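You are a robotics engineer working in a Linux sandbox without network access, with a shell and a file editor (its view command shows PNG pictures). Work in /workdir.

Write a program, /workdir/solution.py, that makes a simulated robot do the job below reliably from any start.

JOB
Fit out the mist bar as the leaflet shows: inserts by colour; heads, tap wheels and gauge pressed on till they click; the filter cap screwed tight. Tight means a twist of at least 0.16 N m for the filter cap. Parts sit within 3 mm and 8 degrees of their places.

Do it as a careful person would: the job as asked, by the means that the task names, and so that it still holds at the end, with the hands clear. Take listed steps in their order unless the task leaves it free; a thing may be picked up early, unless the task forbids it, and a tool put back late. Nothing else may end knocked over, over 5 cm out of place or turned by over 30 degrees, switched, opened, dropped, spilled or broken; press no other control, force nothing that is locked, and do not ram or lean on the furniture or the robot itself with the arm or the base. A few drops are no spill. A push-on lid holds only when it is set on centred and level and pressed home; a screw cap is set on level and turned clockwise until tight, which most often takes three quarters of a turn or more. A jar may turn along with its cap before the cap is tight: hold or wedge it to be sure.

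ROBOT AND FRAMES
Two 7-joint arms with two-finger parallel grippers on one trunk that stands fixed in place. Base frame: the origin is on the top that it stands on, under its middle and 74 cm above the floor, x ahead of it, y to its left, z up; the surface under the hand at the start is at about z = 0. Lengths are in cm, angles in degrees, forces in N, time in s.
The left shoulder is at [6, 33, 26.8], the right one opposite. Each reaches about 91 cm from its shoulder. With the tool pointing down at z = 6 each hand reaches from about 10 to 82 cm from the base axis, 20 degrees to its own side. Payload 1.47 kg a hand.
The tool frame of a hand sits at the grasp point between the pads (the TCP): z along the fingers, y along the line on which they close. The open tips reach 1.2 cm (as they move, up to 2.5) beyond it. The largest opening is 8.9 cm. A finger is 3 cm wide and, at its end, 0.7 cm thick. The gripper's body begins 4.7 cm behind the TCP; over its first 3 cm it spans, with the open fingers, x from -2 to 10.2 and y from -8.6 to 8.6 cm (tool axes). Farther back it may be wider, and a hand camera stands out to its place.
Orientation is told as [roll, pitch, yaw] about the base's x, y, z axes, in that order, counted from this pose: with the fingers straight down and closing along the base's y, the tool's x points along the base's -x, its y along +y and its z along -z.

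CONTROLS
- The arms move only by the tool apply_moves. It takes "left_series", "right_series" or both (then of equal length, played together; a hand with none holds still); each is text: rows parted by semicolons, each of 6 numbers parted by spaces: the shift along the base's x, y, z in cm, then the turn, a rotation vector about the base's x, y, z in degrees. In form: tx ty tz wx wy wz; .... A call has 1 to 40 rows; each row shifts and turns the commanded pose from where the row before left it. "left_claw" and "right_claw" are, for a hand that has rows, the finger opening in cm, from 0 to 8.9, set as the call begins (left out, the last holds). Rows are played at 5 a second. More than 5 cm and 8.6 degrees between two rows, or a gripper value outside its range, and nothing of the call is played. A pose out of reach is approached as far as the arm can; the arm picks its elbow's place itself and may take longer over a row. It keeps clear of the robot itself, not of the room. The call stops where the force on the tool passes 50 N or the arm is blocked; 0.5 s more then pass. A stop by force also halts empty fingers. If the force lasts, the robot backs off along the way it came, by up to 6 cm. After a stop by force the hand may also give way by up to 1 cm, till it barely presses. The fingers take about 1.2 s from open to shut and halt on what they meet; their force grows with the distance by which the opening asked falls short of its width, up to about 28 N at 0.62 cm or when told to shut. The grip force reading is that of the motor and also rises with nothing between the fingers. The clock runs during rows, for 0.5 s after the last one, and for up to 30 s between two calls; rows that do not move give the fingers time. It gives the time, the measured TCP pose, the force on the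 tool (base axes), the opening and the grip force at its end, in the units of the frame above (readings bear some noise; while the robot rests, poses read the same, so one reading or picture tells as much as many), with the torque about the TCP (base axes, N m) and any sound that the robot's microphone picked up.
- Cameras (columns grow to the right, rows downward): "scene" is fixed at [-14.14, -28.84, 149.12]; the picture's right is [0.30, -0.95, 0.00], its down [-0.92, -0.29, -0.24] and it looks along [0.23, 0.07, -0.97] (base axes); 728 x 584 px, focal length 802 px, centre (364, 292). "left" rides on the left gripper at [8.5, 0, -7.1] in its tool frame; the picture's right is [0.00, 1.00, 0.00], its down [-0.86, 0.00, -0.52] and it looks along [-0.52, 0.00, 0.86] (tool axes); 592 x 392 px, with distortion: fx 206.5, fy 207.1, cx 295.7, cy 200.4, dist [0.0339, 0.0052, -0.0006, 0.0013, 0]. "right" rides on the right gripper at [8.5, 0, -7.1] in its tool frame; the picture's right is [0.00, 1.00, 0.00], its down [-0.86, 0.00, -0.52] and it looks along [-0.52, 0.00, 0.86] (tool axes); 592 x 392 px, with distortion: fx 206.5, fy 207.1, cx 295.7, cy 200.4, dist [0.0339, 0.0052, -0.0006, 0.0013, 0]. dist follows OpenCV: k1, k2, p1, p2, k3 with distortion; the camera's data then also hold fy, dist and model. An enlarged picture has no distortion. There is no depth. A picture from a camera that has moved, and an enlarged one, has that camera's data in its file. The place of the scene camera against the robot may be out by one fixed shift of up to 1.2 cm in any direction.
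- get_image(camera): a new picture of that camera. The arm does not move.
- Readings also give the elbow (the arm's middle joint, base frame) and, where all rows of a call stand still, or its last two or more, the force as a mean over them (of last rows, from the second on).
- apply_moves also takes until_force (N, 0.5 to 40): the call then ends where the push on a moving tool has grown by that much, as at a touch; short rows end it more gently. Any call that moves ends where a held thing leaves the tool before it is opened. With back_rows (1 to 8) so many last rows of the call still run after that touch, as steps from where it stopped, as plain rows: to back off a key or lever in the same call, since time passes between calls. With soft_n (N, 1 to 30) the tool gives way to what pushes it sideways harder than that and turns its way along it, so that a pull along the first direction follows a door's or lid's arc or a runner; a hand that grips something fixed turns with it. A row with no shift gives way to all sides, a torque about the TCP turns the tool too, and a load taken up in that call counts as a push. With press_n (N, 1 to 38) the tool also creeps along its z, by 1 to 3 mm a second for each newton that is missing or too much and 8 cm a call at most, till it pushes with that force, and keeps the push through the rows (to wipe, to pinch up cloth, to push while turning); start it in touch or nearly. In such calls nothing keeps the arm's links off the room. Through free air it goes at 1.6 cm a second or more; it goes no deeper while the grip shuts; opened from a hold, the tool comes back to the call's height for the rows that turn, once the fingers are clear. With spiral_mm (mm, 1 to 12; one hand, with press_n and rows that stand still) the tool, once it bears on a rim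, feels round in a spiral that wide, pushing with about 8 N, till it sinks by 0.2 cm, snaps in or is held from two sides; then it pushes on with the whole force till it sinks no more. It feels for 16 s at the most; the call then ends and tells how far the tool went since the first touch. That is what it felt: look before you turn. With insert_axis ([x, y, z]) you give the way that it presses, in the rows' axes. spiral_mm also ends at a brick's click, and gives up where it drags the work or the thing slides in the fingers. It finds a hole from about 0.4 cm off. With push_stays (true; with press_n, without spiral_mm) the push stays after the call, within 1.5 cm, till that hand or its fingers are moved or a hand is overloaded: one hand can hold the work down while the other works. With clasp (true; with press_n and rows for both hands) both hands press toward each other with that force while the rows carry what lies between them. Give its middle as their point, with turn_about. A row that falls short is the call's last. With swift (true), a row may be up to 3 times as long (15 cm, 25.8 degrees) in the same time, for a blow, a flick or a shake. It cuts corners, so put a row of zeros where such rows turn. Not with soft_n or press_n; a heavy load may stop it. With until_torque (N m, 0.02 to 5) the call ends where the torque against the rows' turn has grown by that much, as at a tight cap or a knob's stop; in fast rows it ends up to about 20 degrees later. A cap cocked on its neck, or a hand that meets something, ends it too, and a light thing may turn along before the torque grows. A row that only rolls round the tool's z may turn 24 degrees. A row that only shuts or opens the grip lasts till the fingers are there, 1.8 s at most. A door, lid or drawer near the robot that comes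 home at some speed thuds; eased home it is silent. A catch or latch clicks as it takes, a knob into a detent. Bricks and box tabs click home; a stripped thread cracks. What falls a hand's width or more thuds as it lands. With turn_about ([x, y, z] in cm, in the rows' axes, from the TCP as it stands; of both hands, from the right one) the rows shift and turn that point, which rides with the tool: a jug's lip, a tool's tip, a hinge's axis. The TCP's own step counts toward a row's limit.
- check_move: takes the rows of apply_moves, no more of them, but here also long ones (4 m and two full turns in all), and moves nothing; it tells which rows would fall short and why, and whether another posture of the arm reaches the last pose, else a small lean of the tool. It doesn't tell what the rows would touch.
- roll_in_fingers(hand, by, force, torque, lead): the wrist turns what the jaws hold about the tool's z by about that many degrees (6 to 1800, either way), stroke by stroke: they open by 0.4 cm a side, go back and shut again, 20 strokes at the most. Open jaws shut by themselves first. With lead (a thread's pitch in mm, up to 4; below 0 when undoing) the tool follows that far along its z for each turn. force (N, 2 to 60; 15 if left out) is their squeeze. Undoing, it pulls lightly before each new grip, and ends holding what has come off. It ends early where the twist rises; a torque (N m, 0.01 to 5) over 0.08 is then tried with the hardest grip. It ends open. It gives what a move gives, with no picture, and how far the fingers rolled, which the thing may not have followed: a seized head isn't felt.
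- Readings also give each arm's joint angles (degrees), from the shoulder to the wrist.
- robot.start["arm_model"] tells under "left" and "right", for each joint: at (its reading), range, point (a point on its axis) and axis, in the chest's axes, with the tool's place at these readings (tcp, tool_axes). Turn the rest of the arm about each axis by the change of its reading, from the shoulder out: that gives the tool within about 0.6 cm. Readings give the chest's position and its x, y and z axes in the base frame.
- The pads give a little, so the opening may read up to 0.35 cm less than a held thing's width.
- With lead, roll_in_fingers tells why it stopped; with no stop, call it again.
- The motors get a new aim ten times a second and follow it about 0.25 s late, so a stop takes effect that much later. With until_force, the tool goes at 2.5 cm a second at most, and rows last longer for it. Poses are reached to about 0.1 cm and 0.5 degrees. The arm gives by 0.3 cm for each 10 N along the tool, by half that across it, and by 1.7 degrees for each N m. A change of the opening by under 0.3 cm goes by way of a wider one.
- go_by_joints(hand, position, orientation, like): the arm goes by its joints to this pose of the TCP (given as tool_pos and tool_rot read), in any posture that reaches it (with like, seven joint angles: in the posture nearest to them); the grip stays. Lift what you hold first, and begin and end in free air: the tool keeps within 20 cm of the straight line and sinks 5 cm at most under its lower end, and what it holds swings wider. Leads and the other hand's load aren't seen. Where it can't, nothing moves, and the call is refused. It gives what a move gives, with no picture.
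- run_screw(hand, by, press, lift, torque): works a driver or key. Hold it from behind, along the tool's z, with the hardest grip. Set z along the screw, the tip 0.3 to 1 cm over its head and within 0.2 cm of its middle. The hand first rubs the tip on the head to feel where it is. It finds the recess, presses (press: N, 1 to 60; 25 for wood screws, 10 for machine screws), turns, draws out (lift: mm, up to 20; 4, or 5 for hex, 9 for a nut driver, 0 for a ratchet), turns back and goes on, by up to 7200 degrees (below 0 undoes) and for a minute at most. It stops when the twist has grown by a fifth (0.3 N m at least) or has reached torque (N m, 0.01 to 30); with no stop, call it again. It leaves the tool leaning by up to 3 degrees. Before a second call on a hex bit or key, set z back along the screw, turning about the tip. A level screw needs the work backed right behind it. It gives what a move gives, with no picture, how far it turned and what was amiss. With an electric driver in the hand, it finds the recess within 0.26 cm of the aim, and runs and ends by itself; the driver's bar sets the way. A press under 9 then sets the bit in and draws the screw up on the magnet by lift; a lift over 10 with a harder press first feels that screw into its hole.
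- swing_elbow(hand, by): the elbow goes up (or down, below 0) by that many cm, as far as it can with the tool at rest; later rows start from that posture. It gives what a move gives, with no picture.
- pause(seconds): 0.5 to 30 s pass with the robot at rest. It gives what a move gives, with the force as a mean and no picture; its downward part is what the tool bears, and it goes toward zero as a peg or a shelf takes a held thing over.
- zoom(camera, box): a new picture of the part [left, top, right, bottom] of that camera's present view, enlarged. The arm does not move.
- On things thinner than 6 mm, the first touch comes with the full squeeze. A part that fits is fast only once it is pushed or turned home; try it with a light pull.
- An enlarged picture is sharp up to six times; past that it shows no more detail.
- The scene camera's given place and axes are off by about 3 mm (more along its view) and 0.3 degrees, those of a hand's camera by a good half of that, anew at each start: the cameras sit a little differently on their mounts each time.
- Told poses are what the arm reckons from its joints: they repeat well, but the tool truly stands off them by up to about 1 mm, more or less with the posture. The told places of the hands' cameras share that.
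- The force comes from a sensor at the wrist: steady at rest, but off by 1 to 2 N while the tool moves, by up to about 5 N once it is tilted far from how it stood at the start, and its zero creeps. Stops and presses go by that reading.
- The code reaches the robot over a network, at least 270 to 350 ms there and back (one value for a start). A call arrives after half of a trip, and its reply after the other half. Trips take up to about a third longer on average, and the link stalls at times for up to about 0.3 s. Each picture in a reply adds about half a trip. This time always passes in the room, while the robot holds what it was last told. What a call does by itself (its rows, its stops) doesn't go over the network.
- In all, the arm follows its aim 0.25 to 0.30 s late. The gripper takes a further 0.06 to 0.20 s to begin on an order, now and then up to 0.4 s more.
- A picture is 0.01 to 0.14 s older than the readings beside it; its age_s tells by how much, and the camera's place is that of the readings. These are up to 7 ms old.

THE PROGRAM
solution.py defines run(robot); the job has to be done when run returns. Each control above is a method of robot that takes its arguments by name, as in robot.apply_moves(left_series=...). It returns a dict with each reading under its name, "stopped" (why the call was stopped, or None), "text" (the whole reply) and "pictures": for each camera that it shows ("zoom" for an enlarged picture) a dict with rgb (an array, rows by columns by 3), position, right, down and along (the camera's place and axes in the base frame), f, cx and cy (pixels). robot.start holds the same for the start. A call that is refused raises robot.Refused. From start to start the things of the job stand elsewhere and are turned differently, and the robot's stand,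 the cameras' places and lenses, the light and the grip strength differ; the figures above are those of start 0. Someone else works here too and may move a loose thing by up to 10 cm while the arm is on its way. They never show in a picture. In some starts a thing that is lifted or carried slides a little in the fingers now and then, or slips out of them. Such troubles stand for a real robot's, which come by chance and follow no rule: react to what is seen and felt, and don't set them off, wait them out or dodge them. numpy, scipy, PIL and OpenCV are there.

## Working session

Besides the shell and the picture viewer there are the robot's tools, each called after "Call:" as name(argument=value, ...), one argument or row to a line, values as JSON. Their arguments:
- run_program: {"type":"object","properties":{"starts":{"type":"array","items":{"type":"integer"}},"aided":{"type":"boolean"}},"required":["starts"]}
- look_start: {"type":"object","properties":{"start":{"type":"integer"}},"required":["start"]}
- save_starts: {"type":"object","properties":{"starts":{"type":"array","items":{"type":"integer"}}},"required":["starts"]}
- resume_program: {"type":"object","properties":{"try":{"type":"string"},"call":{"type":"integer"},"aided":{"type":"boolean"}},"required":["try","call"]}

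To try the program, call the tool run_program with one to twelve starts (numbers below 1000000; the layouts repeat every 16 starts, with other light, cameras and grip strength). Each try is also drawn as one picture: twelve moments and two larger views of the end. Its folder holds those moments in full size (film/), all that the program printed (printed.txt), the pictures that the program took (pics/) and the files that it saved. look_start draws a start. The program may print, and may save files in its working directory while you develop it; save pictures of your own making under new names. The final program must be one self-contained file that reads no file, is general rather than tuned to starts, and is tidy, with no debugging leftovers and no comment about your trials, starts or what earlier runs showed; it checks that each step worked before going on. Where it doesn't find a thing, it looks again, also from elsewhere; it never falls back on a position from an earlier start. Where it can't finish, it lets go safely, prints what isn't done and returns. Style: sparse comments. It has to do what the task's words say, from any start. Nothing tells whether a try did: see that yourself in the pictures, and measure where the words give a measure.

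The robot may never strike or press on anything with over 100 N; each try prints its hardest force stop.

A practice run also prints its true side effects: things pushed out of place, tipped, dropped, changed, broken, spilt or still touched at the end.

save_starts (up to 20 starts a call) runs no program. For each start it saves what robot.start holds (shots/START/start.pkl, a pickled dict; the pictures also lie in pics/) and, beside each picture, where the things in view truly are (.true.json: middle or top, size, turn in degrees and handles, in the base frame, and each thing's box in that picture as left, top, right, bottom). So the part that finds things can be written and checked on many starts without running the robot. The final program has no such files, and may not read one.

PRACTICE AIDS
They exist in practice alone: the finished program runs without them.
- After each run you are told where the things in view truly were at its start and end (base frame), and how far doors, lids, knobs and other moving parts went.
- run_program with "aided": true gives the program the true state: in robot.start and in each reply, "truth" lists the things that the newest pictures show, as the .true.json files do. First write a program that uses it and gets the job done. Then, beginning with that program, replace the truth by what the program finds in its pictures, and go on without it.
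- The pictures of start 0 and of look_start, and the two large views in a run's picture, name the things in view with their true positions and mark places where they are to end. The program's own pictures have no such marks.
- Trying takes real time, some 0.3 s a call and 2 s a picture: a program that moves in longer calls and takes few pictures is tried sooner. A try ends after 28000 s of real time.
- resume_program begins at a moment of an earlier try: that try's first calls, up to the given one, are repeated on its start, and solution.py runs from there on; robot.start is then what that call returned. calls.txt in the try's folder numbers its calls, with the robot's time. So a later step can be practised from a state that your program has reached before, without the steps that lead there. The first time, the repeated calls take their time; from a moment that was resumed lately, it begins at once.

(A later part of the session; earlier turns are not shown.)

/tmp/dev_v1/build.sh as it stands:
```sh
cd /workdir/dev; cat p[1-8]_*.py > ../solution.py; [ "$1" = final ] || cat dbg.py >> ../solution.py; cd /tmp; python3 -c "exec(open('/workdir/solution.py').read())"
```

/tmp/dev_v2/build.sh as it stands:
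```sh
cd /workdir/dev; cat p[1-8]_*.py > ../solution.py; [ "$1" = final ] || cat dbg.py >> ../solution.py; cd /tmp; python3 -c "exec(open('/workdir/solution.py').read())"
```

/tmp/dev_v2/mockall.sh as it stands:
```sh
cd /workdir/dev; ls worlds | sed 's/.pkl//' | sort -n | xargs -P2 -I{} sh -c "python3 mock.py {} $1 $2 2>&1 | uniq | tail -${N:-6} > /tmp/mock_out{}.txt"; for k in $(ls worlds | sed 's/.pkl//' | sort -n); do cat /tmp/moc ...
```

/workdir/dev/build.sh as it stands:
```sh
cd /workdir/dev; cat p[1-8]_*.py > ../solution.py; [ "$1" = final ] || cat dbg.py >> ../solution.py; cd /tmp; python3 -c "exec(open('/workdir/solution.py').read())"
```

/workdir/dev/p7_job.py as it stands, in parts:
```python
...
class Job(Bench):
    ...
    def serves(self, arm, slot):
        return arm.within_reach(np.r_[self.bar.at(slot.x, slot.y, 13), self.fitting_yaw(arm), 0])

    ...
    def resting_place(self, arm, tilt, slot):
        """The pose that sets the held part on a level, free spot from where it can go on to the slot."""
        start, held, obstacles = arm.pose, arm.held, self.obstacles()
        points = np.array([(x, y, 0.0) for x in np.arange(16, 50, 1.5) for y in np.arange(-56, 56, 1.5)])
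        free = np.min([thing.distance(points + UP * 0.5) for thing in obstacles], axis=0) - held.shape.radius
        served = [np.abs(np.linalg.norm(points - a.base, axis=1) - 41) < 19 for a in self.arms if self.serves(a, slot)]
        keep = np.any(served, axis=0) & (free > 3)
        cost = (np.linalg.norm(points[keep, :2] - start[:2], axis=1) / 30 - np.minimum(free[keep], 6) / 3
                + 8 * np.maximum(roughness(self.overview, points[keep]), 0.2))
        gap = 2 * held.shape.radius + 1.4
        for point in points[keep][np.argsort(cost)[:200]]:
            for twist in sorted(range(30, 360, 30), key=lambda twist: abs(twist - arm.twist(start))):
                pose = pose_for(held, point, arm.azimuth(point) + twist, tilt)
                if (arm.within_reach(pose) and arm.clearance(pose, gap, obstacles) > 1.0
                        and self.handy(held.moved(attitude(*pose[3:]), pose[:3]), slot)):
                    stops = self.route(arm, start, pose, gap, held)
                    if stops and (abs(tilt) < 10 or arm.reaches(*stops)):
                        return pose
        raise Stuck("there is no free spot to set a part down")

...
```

```bash
cd /workdir/dev && grep -E '^(resting_place|fit |!!)' /tmp/mock7.txt | cut -c1-150 | tail -22; timeout 500 python3 -m cProfile -o /tmp/prof mock.py 7 | tail -3; python3 -c "
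import pstats; pstats.Stats('/tmp/prof').sort_stats('cumtime').print_stats(22)" | tail -28 | cut -c1-140
```

```text
fit  L <wheel y-8.8> -> True
resting_place  L -15 <wheel y-4.4> -> [20.37 18.06 2.98 103.11 -15.00]
fit  R <wheel y-4.4> -> True
resting_place  L -30 <wheel y0.0> -> [19.05 53.50 3.14 177.63 -30.00]
resting_place  L -15 <wheel y0.0> -> [25.99 46.26 2.98 152.40 -15.00]
fit  L <wheel y0.0> -> True
fit  L <wheel y4.4> -> True
fit  L <wheel y8.8> -> True
fit  R <red y-8.8> -> True
fit  R <blue y-4.4> -> True
resting_place  R -15 <yellow y0.0> -> [15.90 -13.85 3.73 302.25 -15.00]
fit  L <yellow y0.0> -> True
resting_place  R -25 <blue y4.4> -> [25.18 -22.90 3.83 207.78 -25.00]
fit  L <blue y4.4> -> True
resting_place  R -15 <red y8.8> -> [28.15 -30.39 3.73 216.51 -15.00]
fit  L <red y8.8> -> True
fit  R <head y-8.8> -> True
fit  R <head y-4.4> -> True
fit  L <head y0.0> -> True
fit  R <head y4.4> -> True
resting_place  R -25 <head y8.8> -> [22.36 -17.38 3.81 252.20 -25.00]
fit  L <head y8.8> -> True
layout 7: fitted 18 calls 381 pics 92 clock 695 cpu 190
   Ordered by: cumulative time
   List reduced from 2365 to 22 due to restriction <22>

   ncalls  tottime  percall  cumtime  percall filename:lineno(function)
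    398/1    0.024    0.000  190.261  190.261 {built-in method builtins.exec}
        1    0.000    0.000  190.261  190.261 mock.py:1(<module>)
        1    0.001    0.001  189.889  189.889 <string>:1560(run)
        1    0.000    0.000  189.887  189.887 <string>:1502(run)
       18    0.013    0.001  189.191   10.511 <string>:1474(fill)
       26    0.001    0.000  189.178    7.276 <string>:1448(attempt)
    54838    2.664    0.000  177.661    0.003 <string>:1022(grasps)
   138/87    0.002    0.000  173.034    1.989 <string>:1536(g)
    78245    6.298    0.000  152.013    0.002 <string>:860(clearance)
        8    0.000    0.000  141.351   17.669 <string>:1363(set_down)
        8    0.011    0.001  140.645   17.581 <string>:1285(resting_place)
      389    0.002    0.000  139.521    0.359 <string>:1279(handy)
      852    0.021    0.000  138.562    0.163 {built-in method builtins.any}
    43173    0.132    0.000  138.522    0.003 <string>:1281(<genexpr>)
  4918643   69.615    0.000   69.615    0.000 {method 'reduce' of 'numpy.ufunc' objects}
  1327647   18.314    0.000   68.092    0.000 <string>:226(distance)
  1557200   40.803    0.000   66.550    0.000 <string>:161(distance)
  1330177    0.510    0.000   49.782    0.000 {method 'max' of 'numpy.ndarray' objects}
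       52    0.000    0.000   31.875    0.613 <string>:1260(ranked_grasps)
    45135    0.033    0.000   31.796    0.001 {built-in method builtins.sorted}
```

```bash
cd /workdir/dev && python3 - <<'E'
def sub(f, a, b):
    s=open(f).read(); assert s.count(a)==1, (f,a); open(f,'w').write(s.replace(a,b))
f='p7_job.py'
sub(f,'''        served = [np.abs(np.linalg.norm(points - a.base, axis=1) - 41) < 19 for a in self.arms if self.serves(a, slot)]
        keep = np.any(served, axis=0) & (free > 3)
''','''        away = np.array([np.linalg.norm(points - a.base, axis=1) for a in self.arms])
        served = away[[self.serves(a, slot) for a in self.arms]].min(0) < 61
        keep = served & (away.min(0) > 24.5) & (free > 3)
''')
E
sh build.sh; timeout 570 sh mockall.sh; grep -c resting_place /tmp/mock[0-7].txt
```

```text
layout 0: fitted 18 calls 372 pics 95 clock 673 cpu 39
layout 1: fitted 18 calls 340 pics 85 clock 618 cpu 47
layout 2: fitted 18 calls 334 pics 83 clock 602 cpu 43
layout 3: fitted 18 calls 358 pics 92 clock 650 cpu 45
layout 4: fitted 18 calls 345 pics 89 clock 641 cpu 40
layout 5: fitted 18 calls 313 pics 77 clock 581 cpu 36
layout 6: fitted 18 calls 340 pics 85 clock 615 cpu 51
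layout 7: fitted 18 calls 370 pics 92 clock 653 cpu 45
/tmp/mock0.txt:7
/tmp/mock1.txt:5
/tmp/mock2.txt:5
/tmp/mock3.txt:6
/tmp/mock4.txt:5
/tmp/mock5.txt:3
/tmp/mock6.txt:5
/tmp/mock7.txt:8
```

```bash
cd /workdir/dev && sed -i 's/for a in self.arms\]\].min(0) < 61/for a in self.arms]].min(0, initial=np.inf) < 61/' p7_job.py && sh build.sh && grep -n 'initial=np.inf' ../solution.py && rm -rf /tmp/dev_v3 && cp -r /workdir/dev /tmp/dev_v3
```

```text
1291:        served = away[[self.serves(a, slot) for a in self.arms]].min(0, initial=np.inf) < 61
```

Call:
run_program(
  starts=[21,23,24,9,26,11,28,13,30,15,17,22],
)

```text
start 21: the program ran to its end; ended at 774 s after 324 calls; force stops 0; side effects: none; picture: runs/016_start21/film.png
truly, at the start (base frame, cm): mist bar middle [42.2, -8.9, 2.8], turned -85.0 degrees; red flow insert middle [19.8, -48.2, 1.5], turned -60.0 degrees; blue flow insert middle [30.1, -35.4, 2.4], turned -15.0 degrees; yellow flow insert middle [16.7, -31.9, 1.5], turned 8.0 degrees; blue flow insert middle [25.9, -55.7, 1.5], turned 159.0 degrees; red flow insert middle [30.4, -43.2, 2.4], turned -148.0 degrees; filter screen middle [30.0, -16.0, 2.1], turned -133.0 degrees; mist head middle [16.8, -36.6, 2.7], turned -133.0 degrees; tap wheel middle [16.8, 16.8, 0.9], turned 100.0 degrees; mist head middle [39.3, -51.3, 3.6], turned -26.0 degrees; tap wheel middle [17.9, 10.7, 0.9], turned 45.0 degrees; mist head middle [24.5, -48.6, 3.6], turned 24.0 degrees; tap wheel middle [33.1, 41.8, 0.9], turned -152.0 degrees; mist head middle [54.5, -42.3, 2.7], turned -60.0 degrees; tap wheel middle [23.7, -4.4, 0.9], turned 41.0 degrees; mist head middle [46.2, -32.0, 3.6], turned 31.0 degrees
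truly, at the end (base frame, cm): mist bar middle [42.1, -8.9, 2.8], turned -85.0 degrees; filter screen middle [40.3, 5.0, 5.1], turned -121.0 degrees; mist head middle [44.1, -13.9, 5.7], turned -103.0 degrees; tap wheel middle [39.3, -10.0, 3.9], turned 114.0 degrees; mist head middle [43.7, -9.7, 5.8], turned -18.0 degrees; tap wheel middle [39.7, -14.4, 3.9], turned 65.0 degrees; mist head middle [43.3, -5.2, 5.7], turned 104.0 degrees; tap wheel middle [38.9, -5.6, 3.9], turned 138.0 degrees; mist head middle [44.5, -18.3, 5.7], turned -70.0 degrees; tap wheel middle [40.6, -23.1, 3.9], turned 1.0 degrees; mist head middle [45.0, -22.7, 5.7], turned 52.0 degrees; tap wheel middle [40.2, -18.8, 3.9], turned 179.0 degrees; filter cap middle [40.2, 4.9, 6.2], turned 48.0 degrees; pressure gauge middle [40.7, -0.4, 4.4], turned 17.0 degrees; yellow painting shirt middle [38.9, -63.0, 3.3], its own corners (two of the hem, then the upper outer ends) [[30.5, -63.9, 0.2], [37.5, -62.6, 0.1], [43.4, -72.7, 0.1], [32.9, -55.6, 0.1]], the middle of its top edge [47.7, -65.6, 0.2], 21% lying open; mist head board middle [36.5, -41.5, 0.5], turned -90.0 degrees

start 23: the program ran to its end; ended at 877 s after 387 calls; force stops 0; side effects: none; picture: runs/016_start23/film.png
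truly, at the start (base frame, cm): mist bar middle [43.1, 4.7, 2.8], turned -94.0 degrees; red flow insert middle [25.9, -31.0, 2.4], turned -178.0 degrees; blue flow insert middle [31.7, -25.6, 2.4], turned -137.0 degrees; yellow flow insert middle [11.6, -15.3, 1.5], turned -28.0 degrees; blue flow insert middle [18.0, -34.0, 1.5], turned -79.0 degrees; red flow insert middle [30.6, -30.9, 2.4], turned -104.0 degrees; filter screen middle [53.4, 30.5, 2.1], turned -88.0 degrees; mist head middle [20.6, 0.5, 2.7], turned 115.0 degrees; tap wheel middle [18.4, 18.4, 0.9], turned -115.0 degrees; mist head middle [44.2, -20.3, 3.6], turned 130.0 degrees; mist head middle [41.6, -32.7, 3.6], turned -117.0 degrees; tap wheel middle [27.4, 17.8, 0.9], turned -127.0 degrees; mist head middle [29.4, -12.6, 2.7], turned 33.0 degrees; tap wheel middle [21.8, 45.4, 1.3], turned 13.0 degrees; mist head middle [15.8, -26.6, 2.7], turned -110.0 degrees; tap wheel middle [38.0, 52.6, 0.9], turned -88.0 degrees
truly, at the end (base frame, cm): mist bar middle [43.0, 4.7, 2.8], turned -94.0 degrees; filter screen middle [43.4, 18.7, 5.1], turned -92.0 degrees; mist head middle [44.2, -0.6, 5.7], turned 141.0 degrees; tap wheel middle [39.5, -4.7, 3.9], turned 131.0 degrees; mist head middle [43.6, -9.4, 5.7], turned 141.0 degrees; tap wheel middle [39.8, -0.3, 3.9], turned 120.0 degrees; mist head middle [44.5, 3.8, 5.7], turned -77.0 degrees; tap wheel middle [39.2, -9.1, 3.9], turned -115.0 degrees; mist head middle [43.9, -5.0, 5.7], turned 29.0 degrees; tap wheel middle [40.1, 4.1, 3.9], turned -58.0 degrees; mist head middle [44.8, 8.2, 5.7], turned -102.0 degrees; tap wheel middle [40.4, 8.5, 3.9], turned -151.0 degrees; filter cap middle [43.4, 18.7, 6.2], turned -42.0 degrees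; pressure gauge middle [43.0, 13.3, 4.4], turned 100.0 degrees; yellow painting shirt middle [38.9, -48.0, 3.3], its own corners (two of the hem, then the upper outer ends) [[30.5, -48.9, 0.2], [37.5, -47.6, 0.1], [43.4, -57.7, 0.1], [32.9, -40.6, 0.1]], the middle of its top edge [47.7, -50.6, 0.2], 21% lying open; filter and tap board middle [36.5, 36.5, 0.5], turned -90.0 degrees

start 24: the program ran to its end; ended at 971 s after 770 calls; force stops 0; side effects: none; picture: runs/016_start24/film.png
truly, at the start (base frame, cm): mist bar middle [41.8, 0.5, 2.8], turned -89.0 degrees; blue flow insert middle [32.1, -9.4, 1.5], turned 4.0 degrees; yellow flow insert middle [25.5, -28.8, 2.4], turned 85.0 degrees; blue flow insert middle [26.5, -45.3, 1.5], turned 24.0 degrees; red flow insert middle [32.0, -30.8, 2.4], turned -70.0 degrees; filter screen middle [21.0, 7.1, 2.1], turned -3.0 degrees; mist head middle [30.3, -37.8, 3.6], turned -112.0 degrees; tap wheel middle [38.2, 48.6, 0.9], turned -115.0 degrees; mist head middle [22.7, -1.1, 2.7], turned 114.0 degrees; tap wheel middle [47.0, 41.2, 1.8], turned -6.0 degrees; mist head middle [27.6, -7.1, 2.7], turned -132.0 degrees; tap wheel middle [17.8, 42.7, 0.9], turned -35.0 degrees; mist head middle [19.8, -23.5, 2.7], turned 179.0 degrees; tap wheel middle [38.7, 37.5, 1.8], turned -82.0 degrees; tap wheel middle [29.8, 6.8, 0.9], turned 42.0 degrees; filter cap middle [12.5, 19.8, 1.6], turned 129.0 degrees
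truly, at the end (base frame, cm): mist bar middle [41.8, 0.5, 2.8], turned -89.0 degrees; red flow insert middle [14.8, -34.8, 1.5], turned -4.0 degrees; filter screen middle [41.1, 14.5, 5.1], turned 72.0 degrees; mist head middle [30.3, -37.8, 3.6], turned -112.0 degrees; tap wheel middle [38.9, -0.3, 3.9], turned 170.0 degrees; mist head middle [43.4, -9.0, 5.7], turned 83.0 degrees; tap wheel middle [38.9, -4.7, 3.9], turned -36.0 degrees; mist head middle [43.4, -13.4, 5.7], turned -161.0 degrees; tap wheel middle [38.8, 4.1, 3.9], turned -104.0 degrees; mist head middle [43.3, -4.6, 5.7], turned -174.0 degrees; tap wheel middle [39.0, -9.1, 3.9], turned -141.0 degrees; mist head middle [43.3, -0.2, 5.8], turned -158.0 degrees; tap wheel middle [39.0, -13.5, 3.9], turned 13.0 degrees; filter cap middle [12.5, 19.8, 1.6], turned 129.0 degrees; pressure gauge middle [41.1, 9.1, 4.4], turned -94.0 degrees; yellow painting shirt middle [38.9, -53.0, 3.3], its own corners (two of the hem, then the upper outer ends) [[30.5, -54.0, 0.2], [37.5, -52.6, 0.1], [43.4, -62.8, 0.1], [32.9, -45.6, 0.1]], the middle of its top edge [47.6, -55.6, 0.2], 21% lying open
there is no way to grip the red insert
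there is no way to grip the red insert
there is no way to grip the red insert
there is no way to grip the red insert
there is no way to grip the red insert
there is no way to grip the red insert
there is no way to grip the red insert
there is no way to grip the red insert
there is no way to grip the red insert
there is no way to grip the red insert
there is no way to grip the red insert
there is no way to grip the red insert
the cap is not where it should be
the cap is not where it should be
the cap is not where it should be
the cap is not where it should be
the cap is not where it should be
the cap is not where it should be
the cap is not where it should be
the cap is not where it should be
the cap is not where it should be
the cap is not where it should be
the cap is not where it should be
the cap is not where it should be
there is no way to grip the red insert
there is no way to grip the red insert
there is no way to grip the red insert
there is no way to grip the red insert
there is no way to grip the red insert
there is no way to grip the red insert
there is no way to grip the red insert
there is no way to grip the red insert
there is no way to grip the red insert
there is no way to grip the red insert
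there is no way to grip the red insert
there is no way to grip the red insert
the cap is not where it should be
the cap is not where it should be
the cap is not where it should be
the cap is not where it should be
the cap is not where it should be
the cap is not where it should be
the cap is not where it should be
the cap is not where it should be
the cap is not where it should be
the cap is not where it should be
the cap is not where it should be
the cap is not where it should be
Not done: the red insert 17.6 cm along the bar from the first socket
Not done: the head 17.6 cm along the bar from the first socket
Not done: the cap 28.0 cm along the bar from the first socket

start 9: the program ran to its end; ended at 895 s after 403 calls; force stops 0; side effects: none; picture: runs/016_start9/film.png
truly, at the start (base frame, cm): mist bar middle [41.4, 0.8, 2.8], turned -95.0 degrees; red flow insert middle [8.3, -22.1, 1.5], turned 156.0 degrees; blue flow insert middle [36.6, -27.5, 2.4], turned -72.0 degrees; yellow flow insert middle [22.9, -29.9, 2.4], turned -127.0 degrees; blue flow insert middle [22.8, -38.3, 2.4], turned -113.0 degrees; red flow insert middle [27.4, -31.6, 2.4], turned -145.0 degrees; filter screen middle [34.2, 34.7, 3.0], turned -173.0 degrees; mist head middle [26.3, -13.1, 2.7], turned 157.0 degrees; tap wheel middle [31.3, 48.5, 0.9], turned -105.0 degrees; mist head middle [18.2, -5.4, 2.7], turned -177.0 degrees; tap wheel middle [28.4, -4.4, 0.9], turned -34.0 degrees; mist head middle [35.7, -21.4, 3.6], turned 120.0 degrees; tap wheel middle [39.1, 33.8, 1.8], turned 179.0 degrees; tap wheel middle [40.4, 28.5, 1.8], turned -16.0 degrees; mist head middle [24.4, -24.7, 3.6], turned -86.0 degrees; tap wheel middle [20.7,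 17.7, 0.9], turned -32.0 degrees
truly, at the end (base frame, cm): mist bar middle [41.4, 0.8, 2.8], turned -95.0 degrees; filter screen middle [42.0, 14.7, 5.1], turned -172.0 degrees; mist head middle [42.1, -8.9, 5.7], turned 152.0 degrees; tap wheel middle [38.8, 4.6, 3.9], turned 174.0 degrees; mist head middle [42.4, -4.5, 5.7], turned 148.0 degrees; tap wheel middle [37.3, -12.9, 3.9], turned -54.0 degrees; mist head middle [41.7, -13.3, 5.7], turned 129.0 degrees; tap wheel middle [38.4, 0.2, 3.9], turned 129.0 degrees; mist head middle [43.2, 4.2, 5.7], turned -173.0 degrees; tap wheel middle [38.1, -4.1, 3.9], turned -51.0 degrees; mist head middle [42.8, -0.2, 5.7], turned -59.0 degrees; tap wheel middle [37.7, -8.5, 3.9], turned -107.0 degrees; filter cap middle [42.0, 14.8, 6.2], turned -44.0 degrees; pressure gauge middle [41.6, 9.4, 4.4], turned 61.0 degrees; yellow painting shirt middle [38.9, -53.0, 3.3], its own corners (two of the hem, then the upper outer ends) [[30.5, -53.9, 0.2], [37.5, -52.6, 0.1], [43.4, -62.7, 0.1], [32.9, -45.6, 0.1]], the middle of its top edge [47.7, -55.6, 0.2], 21% lying open; filter and tap board middle [36.5, 31.5, 0.5], turned -90.0 degrees
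the left arm fell short of its pose
the gauge is not where it should be
the screen does not go down to its seat

start 26: the program ran to its end; ended at 944 s after 409 calls; force stops 0; side effects: none; picture: runs/016_start26/film.png
truly, at the start (base frame, cm): mist bar middle [36.4, -4.0, 2.8], turned -89.0 degrees; red flow insert middle [24.8, -40.6, 2.4], turned -118.0 degrees; blue flow insert middle [26.9, -27.6, 2.4], turned -147.0 degrees; yellow flow insert middle [26.3, -21.4, 1.5], turned 161.0 degrees; blue flow insert middle [23.8, -49.5, 1.5], turned -172.0 degrees; red flow insert middle [26.5, -36.5, 2.4], turned -114.0 degrees; mist head middle [19.9, -5.6, 2.7], turned -70.0 degrees; tap wheel middle [26.9, 10.7, 0.9], turned -8.0 degrees; mist head middle [48.7, -45.9, 2.7], turned 155.0 degrees; tap wheel middle [19.0, 4.3, 0.9], turned 161.0 degrees; mist head middle [52.5, -34.6, 2.7], turned 92.0 degrees; tap wheel middle [38.3, 36.4, 1.8], turned -2.0 degrees; mist head middle [21.2, -31.6, 3.6], turned 65.0 degrees; tap wheel middle [46.8, 23.4, 0.9], turned 9.0 degrees; mist head middle [17.2, -19.2, 2.7], turned -66.0 degrees; tap wheel middle [31.5, 25.1, 1.8], turned 20.0 degrees
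truly, at the end (base frame, cm): mist bar middle [36.4, -3.9, 2.8], turned -89.0 degrees; filter screen middle [35.6, 10.0, 5.1], turned 172.0 degrees; mist head middle [38.0, -13.5, 5.7], turned -100.0 degrees; tap wheel middle [33.6, -13.6, 3.9], turned -8.0 degrees; mist head middle [37.8, -0.3, 5.7], turned -144.0 degrees; tap wheel middle [33.7, -18.0, 3.9], turned 161.0 degrees; mist head middle [37.9, -4.7, 5.7], turned -74.0 degrees; tap wheel middle [33.4, -0.4, 3.9], turned -62.0 degrees; mist head middle [38.0, -9.1, 5.7], turned 79.0 degrees; tap wheel middle [33.5, -4.8, 3.9], turned -36.0 degrees; mist head middle [38.1, -17.9, 5.7], turned -120.0 degrees; tap wheel middle [33.5, -9.2, 3.9], turned -24.0 degrees; filter cap middle [35.5, 10.0, 6.2], turned 140.0 degrees; pressure gauge middle [35.6, 4.6, 4.4], turned 27.0 degrees; yellow painting shirt middle [33.9, -58.0, 3.3], its own corners (two of the hem, then the upper outer ends) [[25.5, -59.0, 0.2], [32.5, -57.6, 0.1], [38.4, -67.8, 0.1], [27.9, -50.6, 0.1]], the middle of its top edge [42.6, -60.6, 0.2], 21% lying open; mist head board middle [31.5, -36.5, 0.5], turned -90.0 degrees
the head is not where it should be
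the cap is not where it should be

start 11: the program ran to its end; ended at 911 s after 382 calls; force stops 0; side effects: none; picture: runs/016_start11/film.png
truly, at the start (base frame, cm): mist bar middle [40.0, 10.0, 2.8], turned -90.0 degrees; red flow insert middle [21.1, -19.2, 0.6], turned 84.0 degrees; blue flow insert middle [34.4, -10.6, 1.5], turned -131.0 degrees; yellow flow insert middle [15.1, -9.3, 1.5], turned 63.0 degrees; red flow insert middle [28.1, -18.6, 2.4], turned -90.0 degrees; filter screen middle [29.7, 2.2, 2.1], turned -123.0 degrees; mist head middle [26.3, -6.8, 2.7], turned 146.0 degrees; tap wheel middle [17.6, 31.4, 0.9], turned -38.0 degrees; mist head middle [23.1, -14.3, 3.6], turned -86.0 degrees; tap wheel middle [28.0, 23.4, 0.9], turned 123.0 degrees; mist head middle [53.0, -28.2, 1.4], turned 88.0 degrees; tap wheel middle [18.2, 37.4, 0.9], turned -107.0 degrees; mist head middle [21.3, 3.2, 2.7], turned -142.0 degrees; tap wheel middle [37.1, 31.2, 1.3], turned -31.0 degrees; mist head middle [26.3, -26.5, 3.6], turned -40.0 degrees; tap wheel middle [48.7, 19.1, 0.9], turned -168.0 degrees
truly, at the end (base frame, cm): mist bar middle [40.0, 10.0, 2.8], turned -90.0 degrees; filter screen middle [39.4, 24.0, 5.1], turned -93.0 degrees; mist head middle [41.5, -4.0, 5.7], turned 132.0 degrees; tap wheel middle [37.1, 9.2, 3.9], turned 13.0 degrees; mist head middle [41.5, 4.9, 5.8], turned -85.0 degrees; tap wheel middle [37.1, 0.4, 3.9], turned 93.0 degrees; mist head middle [41.5, 13.6, 5.7], turned -163.0 degrees; tap wheel middle [37.1, 13.6, 3.9], turned -151.0 degrees; mist head middle [41.5, 0.4, 5.7], turned -127.0 degrees; tap wheel middle [37.1, 4.8, 3.9], turned 134.0 degrees; mist head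 middle [41.5, 9.2, 5.7], turned -10.0 degrees; tap wheel middle [37.1, -4.0, 3.9], turned 163.0 degrees; filter cap middle [39.4, 24.0, 6.2], turned -51.0 degrees; pressure gauge middle [39.4, 18.6, 4.4], turned 60.0 degrees; yellow painting shirt middle [38.9, -43.0, 3.3], its own corners (two of the hem, then the upper outer ends) [[30.5, -44.0, 0.2], [37.5, -42.6, 0.1], [43.4, -52.8, 0.1], [32.9, -35.6, 0.1]], the middle of its top edge [47.6, -45.6, 0.2], 21% lying open; filter and tap board middle [38.8, 42.7, 0.5], turned -81.0 degrees
the fingers did not get down around the red insert
the head is not where it should be

start 28: the program ran to its end; ended at 630 s after 343 calls; force stops 0; side effects: none; picture: runs/016_start28/film.png
truly, at the start (base frame, cm): mist bar middle [39.3, 9.5, 2.8], turned -86.0 degrees; blue flow insert middle [33.2, -13.3, 2.4], turned 22.0 degrees; yellow flow insert middle [22.3, -10.5, 1.5], turned -126.0 degrees; blue flow insert middle [27.4, -25.5, 2.4], turned -117.0 degrees; red flow insert middle [33.1, -21.5, 2.4], turned -90.0 degrees; filter screen middle [65.6, 28.6, 2.1], turned 64.0 degrees; mist head middle [60.0, -22.8, 2.7], turned 178.0 degrees; tap wheel middle [28.0, 22.4, 0.9], turned -108.0 degrees; mist head middle [48.0, -19.2, 3.6], turned 124.0 degrees; tap wheel middle [18.4, 32.4, 0.9], turned 117.0 degrees; mist head middle [13.5, -23.2, 2.7], turned 159.0 degrees; tap wheel middle [26.9, 54.4, 0.9], turned 24.0 degrees; mist head middle [24.0, 3.7, 2.7], turned -135.0 degrees; tap wheel middle [31.9, 37.6, 1.8], turned 96.0 degrees; mist head middle [15.4, -13.6, 2.7], turned -64.0 degrees; tap wheel middle [26.8, 40.3, 1.8], turned 17.0 degrees
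truly, at the end (base frame, cm): mist bar middle [39.3, 9.5, 2.8], turned -86.0 degrees; red flow insert middle [40.6, 13.2, 4.5], turned -6.0 degrees; yellow flow insert middle [41.2, 4.4, 4.5], turned -137.0 degrees; blue flow insert middle [40.9, 8.8, 4.5], turned -83.0 degrees; filter screen middle [65.6, 28.6, 2.1], turned 64.0 degrees; tap wheel middle [37.4, -4.7, 3.9], turned -103.0 degrees; tap wheel middle [37.1, -0.3, 3.9], turned 21.0 degrees; mist head middle [13.5, -23.2, 2.7], turned 159.0 degrees; tap wheel middle [36.2, 12.9, 3.9], turned -62.0 degrees; tap wheel middle [36.8, 4.1, 3.9], turned 41.0 degrees; mist head middle [44.3, 38.5, 3.6], turned -3.0 degrees; tap wheel middle [36.5, 8.5, 3.9], turned -39.0 degrees; filter cap middle [11.0, 44.0, 1.6], turned -134.0 degrees; pressure gauge middle [36.5, 59.8, 1.4], turned -135.0 degrees; yellow painting shirt middle [38.9, -43.0, 3.3], its own corners (two of the hem, then the upper outer ends) [[30.5, -44.0, 0.2], [37.5, -42.6, 0.1], [43.4, -52.8, 0.1], [32.9, -35.6, 0.1]], the middle of its top edge [47.6, -45.6, 0.2], 21% lying open; filter and tap board middle [36.8, 40.2, 0.5], turned -91.0 degrees
 left arm fell short of its pose
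the left arm fell short of its pose
the left arm fell short of its pose
the left arm fell short of its pose
the left arm fell short of its pose
the left arm fell short of its pose
the left arm fell short of its pose
the left arm fell short of its pose
the left arm fell short of its pose
the left arm fell short of its pose
the left arm fell short of its pose
the left arm fell short of its pose
the left arm fell short of its pose
the left arm fell short of its pose
the left arm fell short of its pose
the left arm fell short of its pose
the left arm fell short of its pose
the left arm fell short of its pose
the left arm fell short of its pose
the left arm fell short of its pose
the left arm fell short of its pose
the left arm fell short of its pose
the left arm fell short of its pose
the left arm fell short of its pose
the left arm fell short of its pose
the left arm fell short of its pose
the left arm fell short of its pose
the left arm fell short of its pose
the left arm fell short of its pose
the left arm fell short of its pose
the left arm fell short of its pose
the left arm fell short of its pose
the left arm fell short of its pose
the left arm fell short of its pose
the left arm fell short of its pose
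the left arm fell short of its pose
the left arm fell short of its pose
the left arm fell short of its pose
the left arm fell short of its pose
the left arm fell short of its pose
the left arm fell short of its pose
the left arm fell short of its pose
the left arm fell short of its pose
the left arm fell short of its pose
the left arm fell short of its pose
the left arm fell short of its pose
the left arm fell short of its pose
the left arm fell short of its pose
the left arm fell short of its pose
the left arm fell short of its pose
the left arm fell short of its pose
the left arm fell short of its pose
the left arm fell short of its pose
the left arm fell short of its pose
the left arm fell short of its pose
the left arm fell short of its pose
the left arm fell short of its pose
the left arm fell short of its pose
the left arm fell short of its pose
Not done: the head 8.8 cm along the bar from the first socket
Not done: the head 13.2 cm along the bar from the first socket
Not done: the head 17.6 cm along the bar from the first socket
Not done: the gauge 22.6 cm along the bar from the first socket
Not done: the screen 28.0 cm along the bar from the first socket
Not done: the cap 28.0 cm along the bar from the first socket

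start 13: the program ran to its end; ended at 872 s after 363 calls; force stops 0; side effects: none; picture: runs/016_start13/film.png
truly, at the start (base frame, cm): mist bar middle [42.3, 10.4, 2.8], turned -95.0 degrees; red flow insert middle [30.5, -20.2, 2.4], turned 9.0 degrees; blue flow insert middle [37.3, -13.1, 2.4], turned -115.0 degrees; yellow flow insert middle [32.3, -10.0, 1.5], turned -131.0 degrees; blue flow insert middle [29.2, -30.5, 2.4], turned -119.0 degrees; red flow insert middle [35.3, -20.1, 2.4], turned -5.0 degrees; filter screen middle [31.3, 26.2, 2.1], turned 98.0 degrees; mist head middle [54.5, -24.5, 1.4], turned -95.0 degrees; tap wheel middle [51.9, 38.3, 1.2], turned 87.0 degrees; mist head middle [28.6, 1.8, 2.7], turned -61.0 degrees; tap wheel middle [16.8, 19.8, 0.9], turned -87.0 degrees; mist head middle [8.9, -14.0, 2.7], turned -178.0 degrees; tap wheel middle [17.7, 35.3, 0.9], turned 15.0 degrees; mist head middle [22.5, 0.0, 2.7], turned 93.0 degrees; mist head middle [25.0, -11.7, 3.6], turned -64.0 degrees; tap wheel middle [29.0, 37.5, 1.8], turned -44.0 degrees
truly, at the end (base frame, cm): mist bar middle [42.3, 10.4, 2.8], turned -95.0 degrees; filter screen middle [43.1, 24.3, 5.1], turned 93.0 degrees; mist head middle [44.2, 13.9, 5.7], turned -143.0 degrees; tap wheel middle [39.8, 14.3, 3.9], turned -109.0 degrees; mist head middle [42.6, -3.7, 5.7], turned -36.0 degrees; tap wheel middle [38.2, -3.3, 3.9], turned -96.0 degrees; mist head middle [43.8, 9.5, 5.7], turned 132.0 degrees; tap wheel middle [39.4, 9.9, 3.9], turned 45.0 degrees; mist head middle [43.0, 0.7, 5.7], turned 72.0 degrees; tap wheel middle [39.0, 5.5, 3.9], turned -167.0 degrees; mist head middle [43.4, 5.2, 5.8], turned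 -71.0 degrees; tap wheel middle [38.6, 1.1, 3.9], turned -94.0 degrees; filter cap middle [43.0, 24.4, 6.2], turned -20.0 degrees; pressure gauge middle [42.5, 19.0, 4.4], turned -102.0 degrees; yellow painting shirt middle [38.9, -43.0, 3.3], its own corners (two of the hem, then the upper outer ends) [[30.5, -44.0, 0.2], [37.5, -42.6, 0.1], [43.4, -52.8, 0.1], [32.9, -35.6, 0.1]], the middle of its top edge [47.6, -45.6, 0.2], 21% lying open; filter and tap board middle [36.5, 41.5, 0.5], turned -90.0 degrees

start 30: the program did not end by itself; ended at 8705 s after 21369 calls; force stops 0; side effects: mb tap0 is still touched; picture: runs/016_start30/film.png
truly, at the start (base frame, cm): mist bar middle [42.0, -4.7, 2.8], turned -86.0 degrees; red flow insert middle [29.1, -37.4, 2.4], turned -45.0 degrees; blue flow insert middle [25.6, -14.6, 1.5], turned -67.0 degrees; blue flow insert middle [18.7, -35.5, 1.5], turned 158.0 degrees; red flow insert middle [33.1, -36.5, 2.4], turned -90.0 degrees; filter screen middle [27.1, -10.2, 2.1], turned 47.0 degrees; mist head middle [30.7, -27.4, 3.6], turned 110.0 degrees; tap wheel middle [16.3, 30.7, 0.9], turned 96.0 degrees; mist head middle [53.1, -40.6, 1.4], turned 89.0 degrees; tap wheel middle [26.8, 22.8, 1.8], turned -90.0 degrees; mist head middle [16.3, -40.5, 2.7], turned -17.0 degrees; tap wheel middle [57.8, 21.6, 0.9], turned -56.0 degrees; mist head middle [12.6, -48.4, 2.7], turned -114.0 degrees; tap wheel middle [32.1, -2.3, 0.9], turned 90.0 degrees; mist head middle [54.4, -36.3, 1.4], turned 93.0 degrees; tap wheel middle [36.7, 22.9, 1.8], turned 65.0 degrees
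truly, at the end (base frame, cm): mist bar middle [42.0, -4.7, 2.8], turned -86.0 degrees; blue flow insert middle [44.2, -14.1, 4.5], turned -77.0 degrees; yellow flow insert middle [12.5, -27.1, 1.5], turned -52.0 degrees; filter screen middle [40.4, 9.3, 5.1], turned 52.0 degrees; mist head middle [44.5, -18.5, 5.7], turned 112.0 degrees; tap wheel middle [16.3, 30.7, 0.9], turned 89.0 degrees; mist head middle [53.1, -40.3, 1.4], turned 89.0 degrees; tap wheel middle [39.5, -10.1, 3.9], turned -118.0 degrees; mist head middle [44.2, -14.2, 5.7], turned 81.0 degrees; tap wheel middle [39.1, -5.7, 3.9], turned -99.0 degrees; mist head middle [43.5, -5.4, 5.7], turned -30.0 degrees; tap wheel middle [40.1, -18.9, 3.9], turned 49.0 degrees; mist head middle [43.2, -1.0, 5.7], turned -102.0 degrees; tap wheel middle [39.8, -14.5, 3.9], turned 23.0 degrees; filter cap middle [40.3, 9.2, 6.2], turned 66.0 degrees; pressure gauge middle [40.7, 3.8, 4.4], turned -58.0 degrees
there is no way to grip the wheel
there is no way to grip the wheel
there is no way to grip the wheel
there is no way to grip the wheel
there is no way to grip the wheel
there is no way to grip the wheel
there is no way to grip the wheel
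there is no way to grip the wheel
there is no way to grip the wheel
there is no way to grip the wheel
there is no way to grip the wheel
there is no way to grip the wheel
there is no way to grip the yellow insert
there is no way to grip the yellow insert
there is no way to grip the yellow insert
there is no way to grip the yellow insert
there is no way to grip the yellow insert
there is no way to grip the yellow insert
there is no way to grip the yellow insert
there is no way to grip the yellow insert
there is no way to grip the yellow insert
there is no way to grip the yellow insert
there is no way to grip the yellow insert
there is no way to grip the yellow insert
the head is not where it should be
the fingers did not get down around the wheel
there is no free spot to set a part down
there is no free spot to set a part down
there is no free spot to set a part down
there is no free spot to set a part down
there is no free spot to set a part down
there is no free spot to set a part down
there is no free spot to set a part down
there is no free spot to set a part down
there is no free spot to set a part down
there is no free spot to set a part down
there is no free spot to set a part down
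there is no free spot to set a part down
there is no free spot to set a part down

start 15: the program ran to its end; ended at 3459 s after 1781 calls; force stops 0; side effects: none; picture: runs/016_start15/film.png
truly, at the start (base frame, cm): mist bar middle [38.1, -11.1, 2.8], turned -84.0 degrees; red flow insert middle [27.1, -43.9, 2.4], turned 11.0 degrees; blue flow insert middle [28.9, -34.2, 2.4], turned 118.0 degrees; yellow flow insert middle [23.5, -32.9, 2.4], turned 35.0 degrees; blue flow insert middle [16.1, -50.5, 1.5], turned 130.0 degrees; red flow insert middle [31.2, -46.6, 2.4], turned -123.0 degrees; filter screen middle [25.0, -7.6, 2.1], turned -133.0 degrees; mist head middle [23.0, -26.9, 2.7], turned 69.0 degrees; tap wheel middle [25.0, 6.1, 0.9], turned -73.0 degrees; mist head middle [38.0, -36.4, 3.6], turned -119.0 degrees; tap wheel middle [33.0, 37.7, 0.9], turned -176.0 degrees; mist head middle [35.4, -41.9, 3.6], turned -110.0 degrees; mist head middle [47.7, -51.0, 3.6], turned 156.0 degrees; tap wheel middle [45.9, 30.2, 1.8], turned 46.0 degrees; mist head middle [54.1, -45.8, 1.4], turned -89.0 degrees; tap wheel middle [21.4, -0.2, 0.9], turned 110.0 degrees
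truly, at the end (base frame, cm): mist bar middle [38.1, -11.1, 2.8], turned -84.0 degrees; blue flow insert middle [40.6, -20.4, 4.5], turned 139.0 degrees; yellow flow insert middle [40.2, -16.1, 4.5], turned 60.0 degrees; filter screen middle [35.9, 2.8, 5.1], turned -141.0 degrees; mist head middle [40.1, -16.1, 5.7], turned 63.0 degrees; tap wheel middle [36.2, -20.9, 3.9], turned -51.0 degrees; mist head middle [41.1, -24.8, 5.7], turned -98.0 degrees; tap wheel middle [34.8, -7.8, 3.9], turned 114.0 degrees; mist head middle [40.6, -20.4, 5.7], turned -74.0 degrees; tap wheel middle [35.3, -12.2, 3.9], turned -37.0 degrees; mist head middle [39.7, -11.7, 5.7], turned -157.0 degrees; tap wheel middle [35.8, -16.5, 3.9], turned -7.0 degrees; mist head middle [39.2, -7.3, 5.7], turned -139.0 degrees; tap wheel middle [36.7, -25.3, 3.9], turned 55.0 degrees; filter cap middle [36.0, 2.8, 6.2], turned -130.0 degrees; pressure gauge middle [37.6, 34.5, 1.8], turned 7.0 degrees
the gauge is not where it should be
the gauge is not where it should be
the gauge is not where it should be
the gauge is not where it should be
the gauge is not where it should be
the gauge is not where it should be
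the gauge is not where it should be
the gauge is not where it should be
the gauge is not where it should be
the gauge is not where it should be
the gauge is not where it should be
the gauge is not where it should be
the gauge is not where it should be
the gauge is not where it should be
the gauge is not where it should be
the gauge is not where it should be
the gauge is not where it should be
the gauge is not where it should be
the gauge is not where it should be
the gauge is not where it should be
the gauge is not where it should be
the gauge is not where it should be
the gauge is not where it should be
the gauge is not where it should be
Not done: the gauge 22.6 cm along the bar from the first socket

start 17: the program ran to its end; ended at 915 s after 393 calls; force stops 0; side effects: none; picture: runs/016_start17/film.png
truly, at the start (base frame, cm): mist bar middle [38.9, 19.1, 2.8], turned -87.0 degrees; red flow insert middle [24.1, -9.5, 2.4], turned 88.0 degrees; blue flow insert middle [33.3, -5.3, 2.4], turned -91.0 degrees; yellow flow insert middle [23.7, 0.8, 0.6], turned -166.0 degrees; red flow insert middle [32.7, -16.8, 2.4], turned -129.0 degrees; filter screen middle [28.8, 36.5, 2.1], turned -132.0 degrees; mist head middle [48.1, -21.4, 3.6], turned -82.0 degrees; tap wheel middle [27.6, 26.1, 0.9], turned -19.0 degrees; mist head middle [39.9, -18.2, 3.6], turned 103.0 degrees; tap wheel middle [49.0, 43.4, 1.8], turned -8.0 degrees; mist head middle [19.1, 11.7, 2.7], turned 59.0 degrees; tap wheel middle [27.2, 19.3, 0.9], turned 18.0 degrees; tap wheel middle [18.7, 49.3, 0.9], turned -20.0 degrees; mist head middle [25.8, 5.5, 2.7], turned 115.0 degrees; tap wheel middle [17.0, 27.1, 0.9], turned -168.0 degrees; filter cap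 middle [21.7, 37.8, 1.6], turned -152.0 degrees
truly, at the end (base frame, cm): mist bar middle [38.9, 19.1, 2.8], turned -87.0 degrees; filter screen middle [37.7, 33.1, 5.1], turned -144.0 degrees; mist head middle [40.2, 22.9, 5.8], turned -34.0 degrees; tap wheel middle [36.4, 9.4, 3.9], turned -45.0 degrees; mist head middle [40.6, 14.0, 5.7], turned 136.0 degrees; tap wheel middle [36.0, 18.2, 3.9], turned -20.0 degrees; mist head middle [40.8, 9.6, 5.7], turned 78.0 degrees; tap wheel middle [36.6, 5.0, 3.9], turned 6.0 degrees; mist head middle [40.4, 18.4, 5.7], turned -132.0 degrees; tap wheel middle [35.8, 22.6, 3.9], turned -74.0 degrees; mist head middle [41.0, 5.2, 5.7], turned 134.0 degrees; tap wheel middle [36.2, 13.8, 3.9], turned -134.0 degrees; filter cap middle [37.6, 33.1, 6.2], turned 91.0 degrees; pressure gauge middle [37.9, 27.7, 4.4], turned 151.0 degrees; filter and tap board middle [36.3, 53.3, 0.5], turned -90.0 degrees; yellow painting shirt middle [38.9, -33.0, 3.3], its own corners (two of the hem, then the upper outer ends) [[30.5, -33.9, 0.2], [37.5, -32.6, 0.1], [43.4, -42.7, 0.1], [32.9, -25.6, 0.1]], the middle of its top edge [47.6, -35.6, 0.2], 21% lying open
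the head is not where it should be

start 22: the program ran to its end; ended at 4680 s after 2562 calls; force stops 1, the hardest at 50 N; side effects: none; picture: runs/016_start22/film.png
truly, at the start (base frame, cm): mist bar middle [40.0, -10.0, 2.8], turned -90.0 degrees; red flow insert middle [23.8, -39.8, 2.4], turned -157.0 degrees; blue flow insert middle [23.4, -13.5, 1.5], turned 102.0 degrees; yellow flow insert middle [24.8, -25.8, 1.5], turned 127.0 degrees; blue flow insert middle [26.5, -43.2, 2.4], turned -74.0 degrees; red flow insert middle [34.5, -38.7, 2.4], turned -104.0 degrees; filter screen middle [48.5, -7.4, 2.1], turned -64.0 degrees; mist head middle [19.9, -27.3, 2.7], turned 132.0 degrees; tap wheel middle [46.8, 31.9, 1.3], turned -63.0 degrees; mist head middle [23.5, -17.4, 2.7], turned 175.0 degrees; tap wheel middle [38.5, 38.0, 0.9], turned -109.0 degrees; mist head middle [29.8, -17.0, 2.7], turned 133.0 degrees; tap wheel middle [29.8, -2.4, 0.9], turned -10.0 degrees; mist head middle [34.5, -34.0, 3.6], turned -93.0 degrees; tap wheel middle [27.8, 13.7, 1.8], turned -174.0 degrees; mist head middle [41.8, -47.2, 3.6], turned 149.0 degrees
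truly, at the end (base frame, cm): mist bar middle [40.0, -8.8, 2.8], turned -90.0 degrees; blue flow insert middle [41.5, -18.4, 4.5], turned 83.0 degrees; yellow flow insert middle [41.5, -14.0, 4.5], turned 109.0 degrees; filter screen middle [39.3, 5.2, 5.1], turned -14.0 degrees; mist head middle [41.5, -9.6, 5.7], turned 134.0 degrees; tap wheel middle [37.1, -14.0, 3.9], turned -102.0 degrees; mist head middle [41.5, -14.0, 5.7], turned 161.0 degrees; tap wheel middle [37.1, -9.6, 3.9], turned -167.0 degrees; mist head middle [41.5, -18.4, 5.7], turned 88.0 degrees; tap wheel middle [37.2, -22.8, 3.9], turned -10.0 degrees; mist head middle [41.6, -22.8, 5.7], turned -77.0 degrees; tap wheel middle [37.1, -18.4, 3.9], turned -143.0 degrees; mist head middle [41.4, -5.2, 5.7], turned -151.0 degrees; tap wheel middle [35.6, -16.5, 4.2], turned -178.0 degrees; filter cap middle [40.3, 17.7, 2.5], turned -62.0 degrees; yellow painting shirt middle [38.9, -63.0, 3.3], its own corners (two of the hem, then the upper outer ends) [[30.5, -63.9, 0.2], [37.5, -62.6, 0.1], [43.4, -72.7, 0.1], [32.9, -55.6, 0.1]], the middle of its top edge [47.7, -65.6, 0.2], 21% lying open
 where it should be
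the wheel is not where it should be
the wheel is not where it should be
the wheel is not where it should be
the wheel is not where it should be
the wheel is not where it should be
the wheel is not where it should be
the wheel is not where it should be
the wheel is not where it should be
the wheel is not where it should be
the wheel is not where it should be
the wheel is not where it should be
the left arm fell short of its pose
the left arm fell short of its pose
the left arm fell short of its pose
the left arm fell short of its pose
the left arm fell short of its pose
the left arm fell short of its pose
the left arm fell short of its pose
the left arm fell short of its pose
the left arm fell short of its pose
the left arm fell short of its pose
the left arm fell short of its pose
the left arm fell short of its pose
the cap does not go on
the cap does not go on
the cap does not go on
the cap does not go on
the cap does not go on
the cap does not go on
the cap does not go on
the cap does not go on
the cap does not go on
the cap does not go on
the cap does not go on
the cap does not go on
the wheel is not where it should be
the wheel is not where it should be
the wheel is not where it should be
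the wheel is not where it should be
the wheel is not where it should be
the wheel is not where it should be
the wheel is not where it should be
the wheel is not where it should be
the wheel is not where it should be
the wheel is not where it should be
the wheel is not where it should be
the wheel is not where it should be
the left arm fell short of its pose
the left arm fell short of its pose
the left arm fell short of its pose
the left arm fell short of its pose
the left arm fell short of its pose
the left arm fell short of its pose
the left arm fell short of its pose
the left arm fell short of its pose
the left arm fell short of its pose
the left arm fell short of its pose
the left arm fell short of its pose
the left arm fell short of its pose
the cap does not go on
the cap does not go on
the cap does not go on
the left arm fell short of its pose
the cap is not where it should be
the cap has turned in the fingers
the cap has turned in the fingers
the cap does not go on
the cap does not go on
the cap does not go on
the cap does not go on
the cap does not go on
Not done: the wheel 17.6 cm along the bar from the first socket
Not done: the gauge 22.6 cm along the bar from the first socket
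Not done: the cap 28.0 cm along the bar from the first socket
```

```bash
cd /workdir/dev; cat > ex.sh <<'E'
# ex.sh RUN : events with the last call number
awk '{if ($1 ~ /^#[0-9]+$/) n=$1; if ($1=="!!") print n, substr($0,4,70)}' /workdir/runs/$1/log.txt | awk '{k=$0; sub(/^#[0-9]+ /,"",k); if (k!=p) {if (c>1) print "   x" c; print; c=0}; p=k; c++} END {if (c>1) print "   x" c}'
E
for r in 22 28 24 15 30; do echo "== $r"; sh ex.sh 016_start$r | head -${H:-16}; done
```

```text
== 22
#39 the wheel is not where it should be
   x2
#178 the wheel does not go on
#199 the wheel has turned in the fingers
#241 the wheel is not where it should be
   x12
#1169 the left arm fell short of its pose
   x12
#1228 the cap does not go on
   x12
#1519 the wheel is not where it should be
   x12
#2291 the left arm fell short of its pose
   x12
#2335 the cap does not go on
   x3
== 28
#63 the wheel is not where it should be
#222 the left arm fell short of its pose
   x120
#343 Not done: the head 8.8 cm along the bar from the first socket
#343 Not done: the head 13.2 cm along the bar from the first socket
#343 Not done: the head 17.6 cm along the bar from the first socket
#343 Not done: the gauge 22.6 cm along the bar from the first socket
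#343 Not done: the screen 28.0 cm along the bar from the first socket
#343 Not done: the cap 28.0 cm along the bar from the first socket
== 24
#236 there is no way to grip the red insert
   x12
#493 the cap is not where it should be
   x12
#552 there is no way to grip the red insert
   x12
#706 the cap is not where it should be
   x12
#770 Not done: the red insert 17.6 cm along the bar from the first socket
#770 Not done: the head 17.6 cm along the bar from the first socket
#770 Not done: the cap 28.0 cm along the bar from the first socket
== 15
#304 the gauge is not where it should be
   x24
#1781 Not done: the gauge 22.6 cm along the bar from the first socket
== 30
#98 there is no way to grip the wheel
   x12
#298 there is no way to grip the yellow insert
   x12
#583 the head is not where it should be
#668 the fingers did not get down around the wheel
#2208 there is no free spot to set a part down
   x13
```

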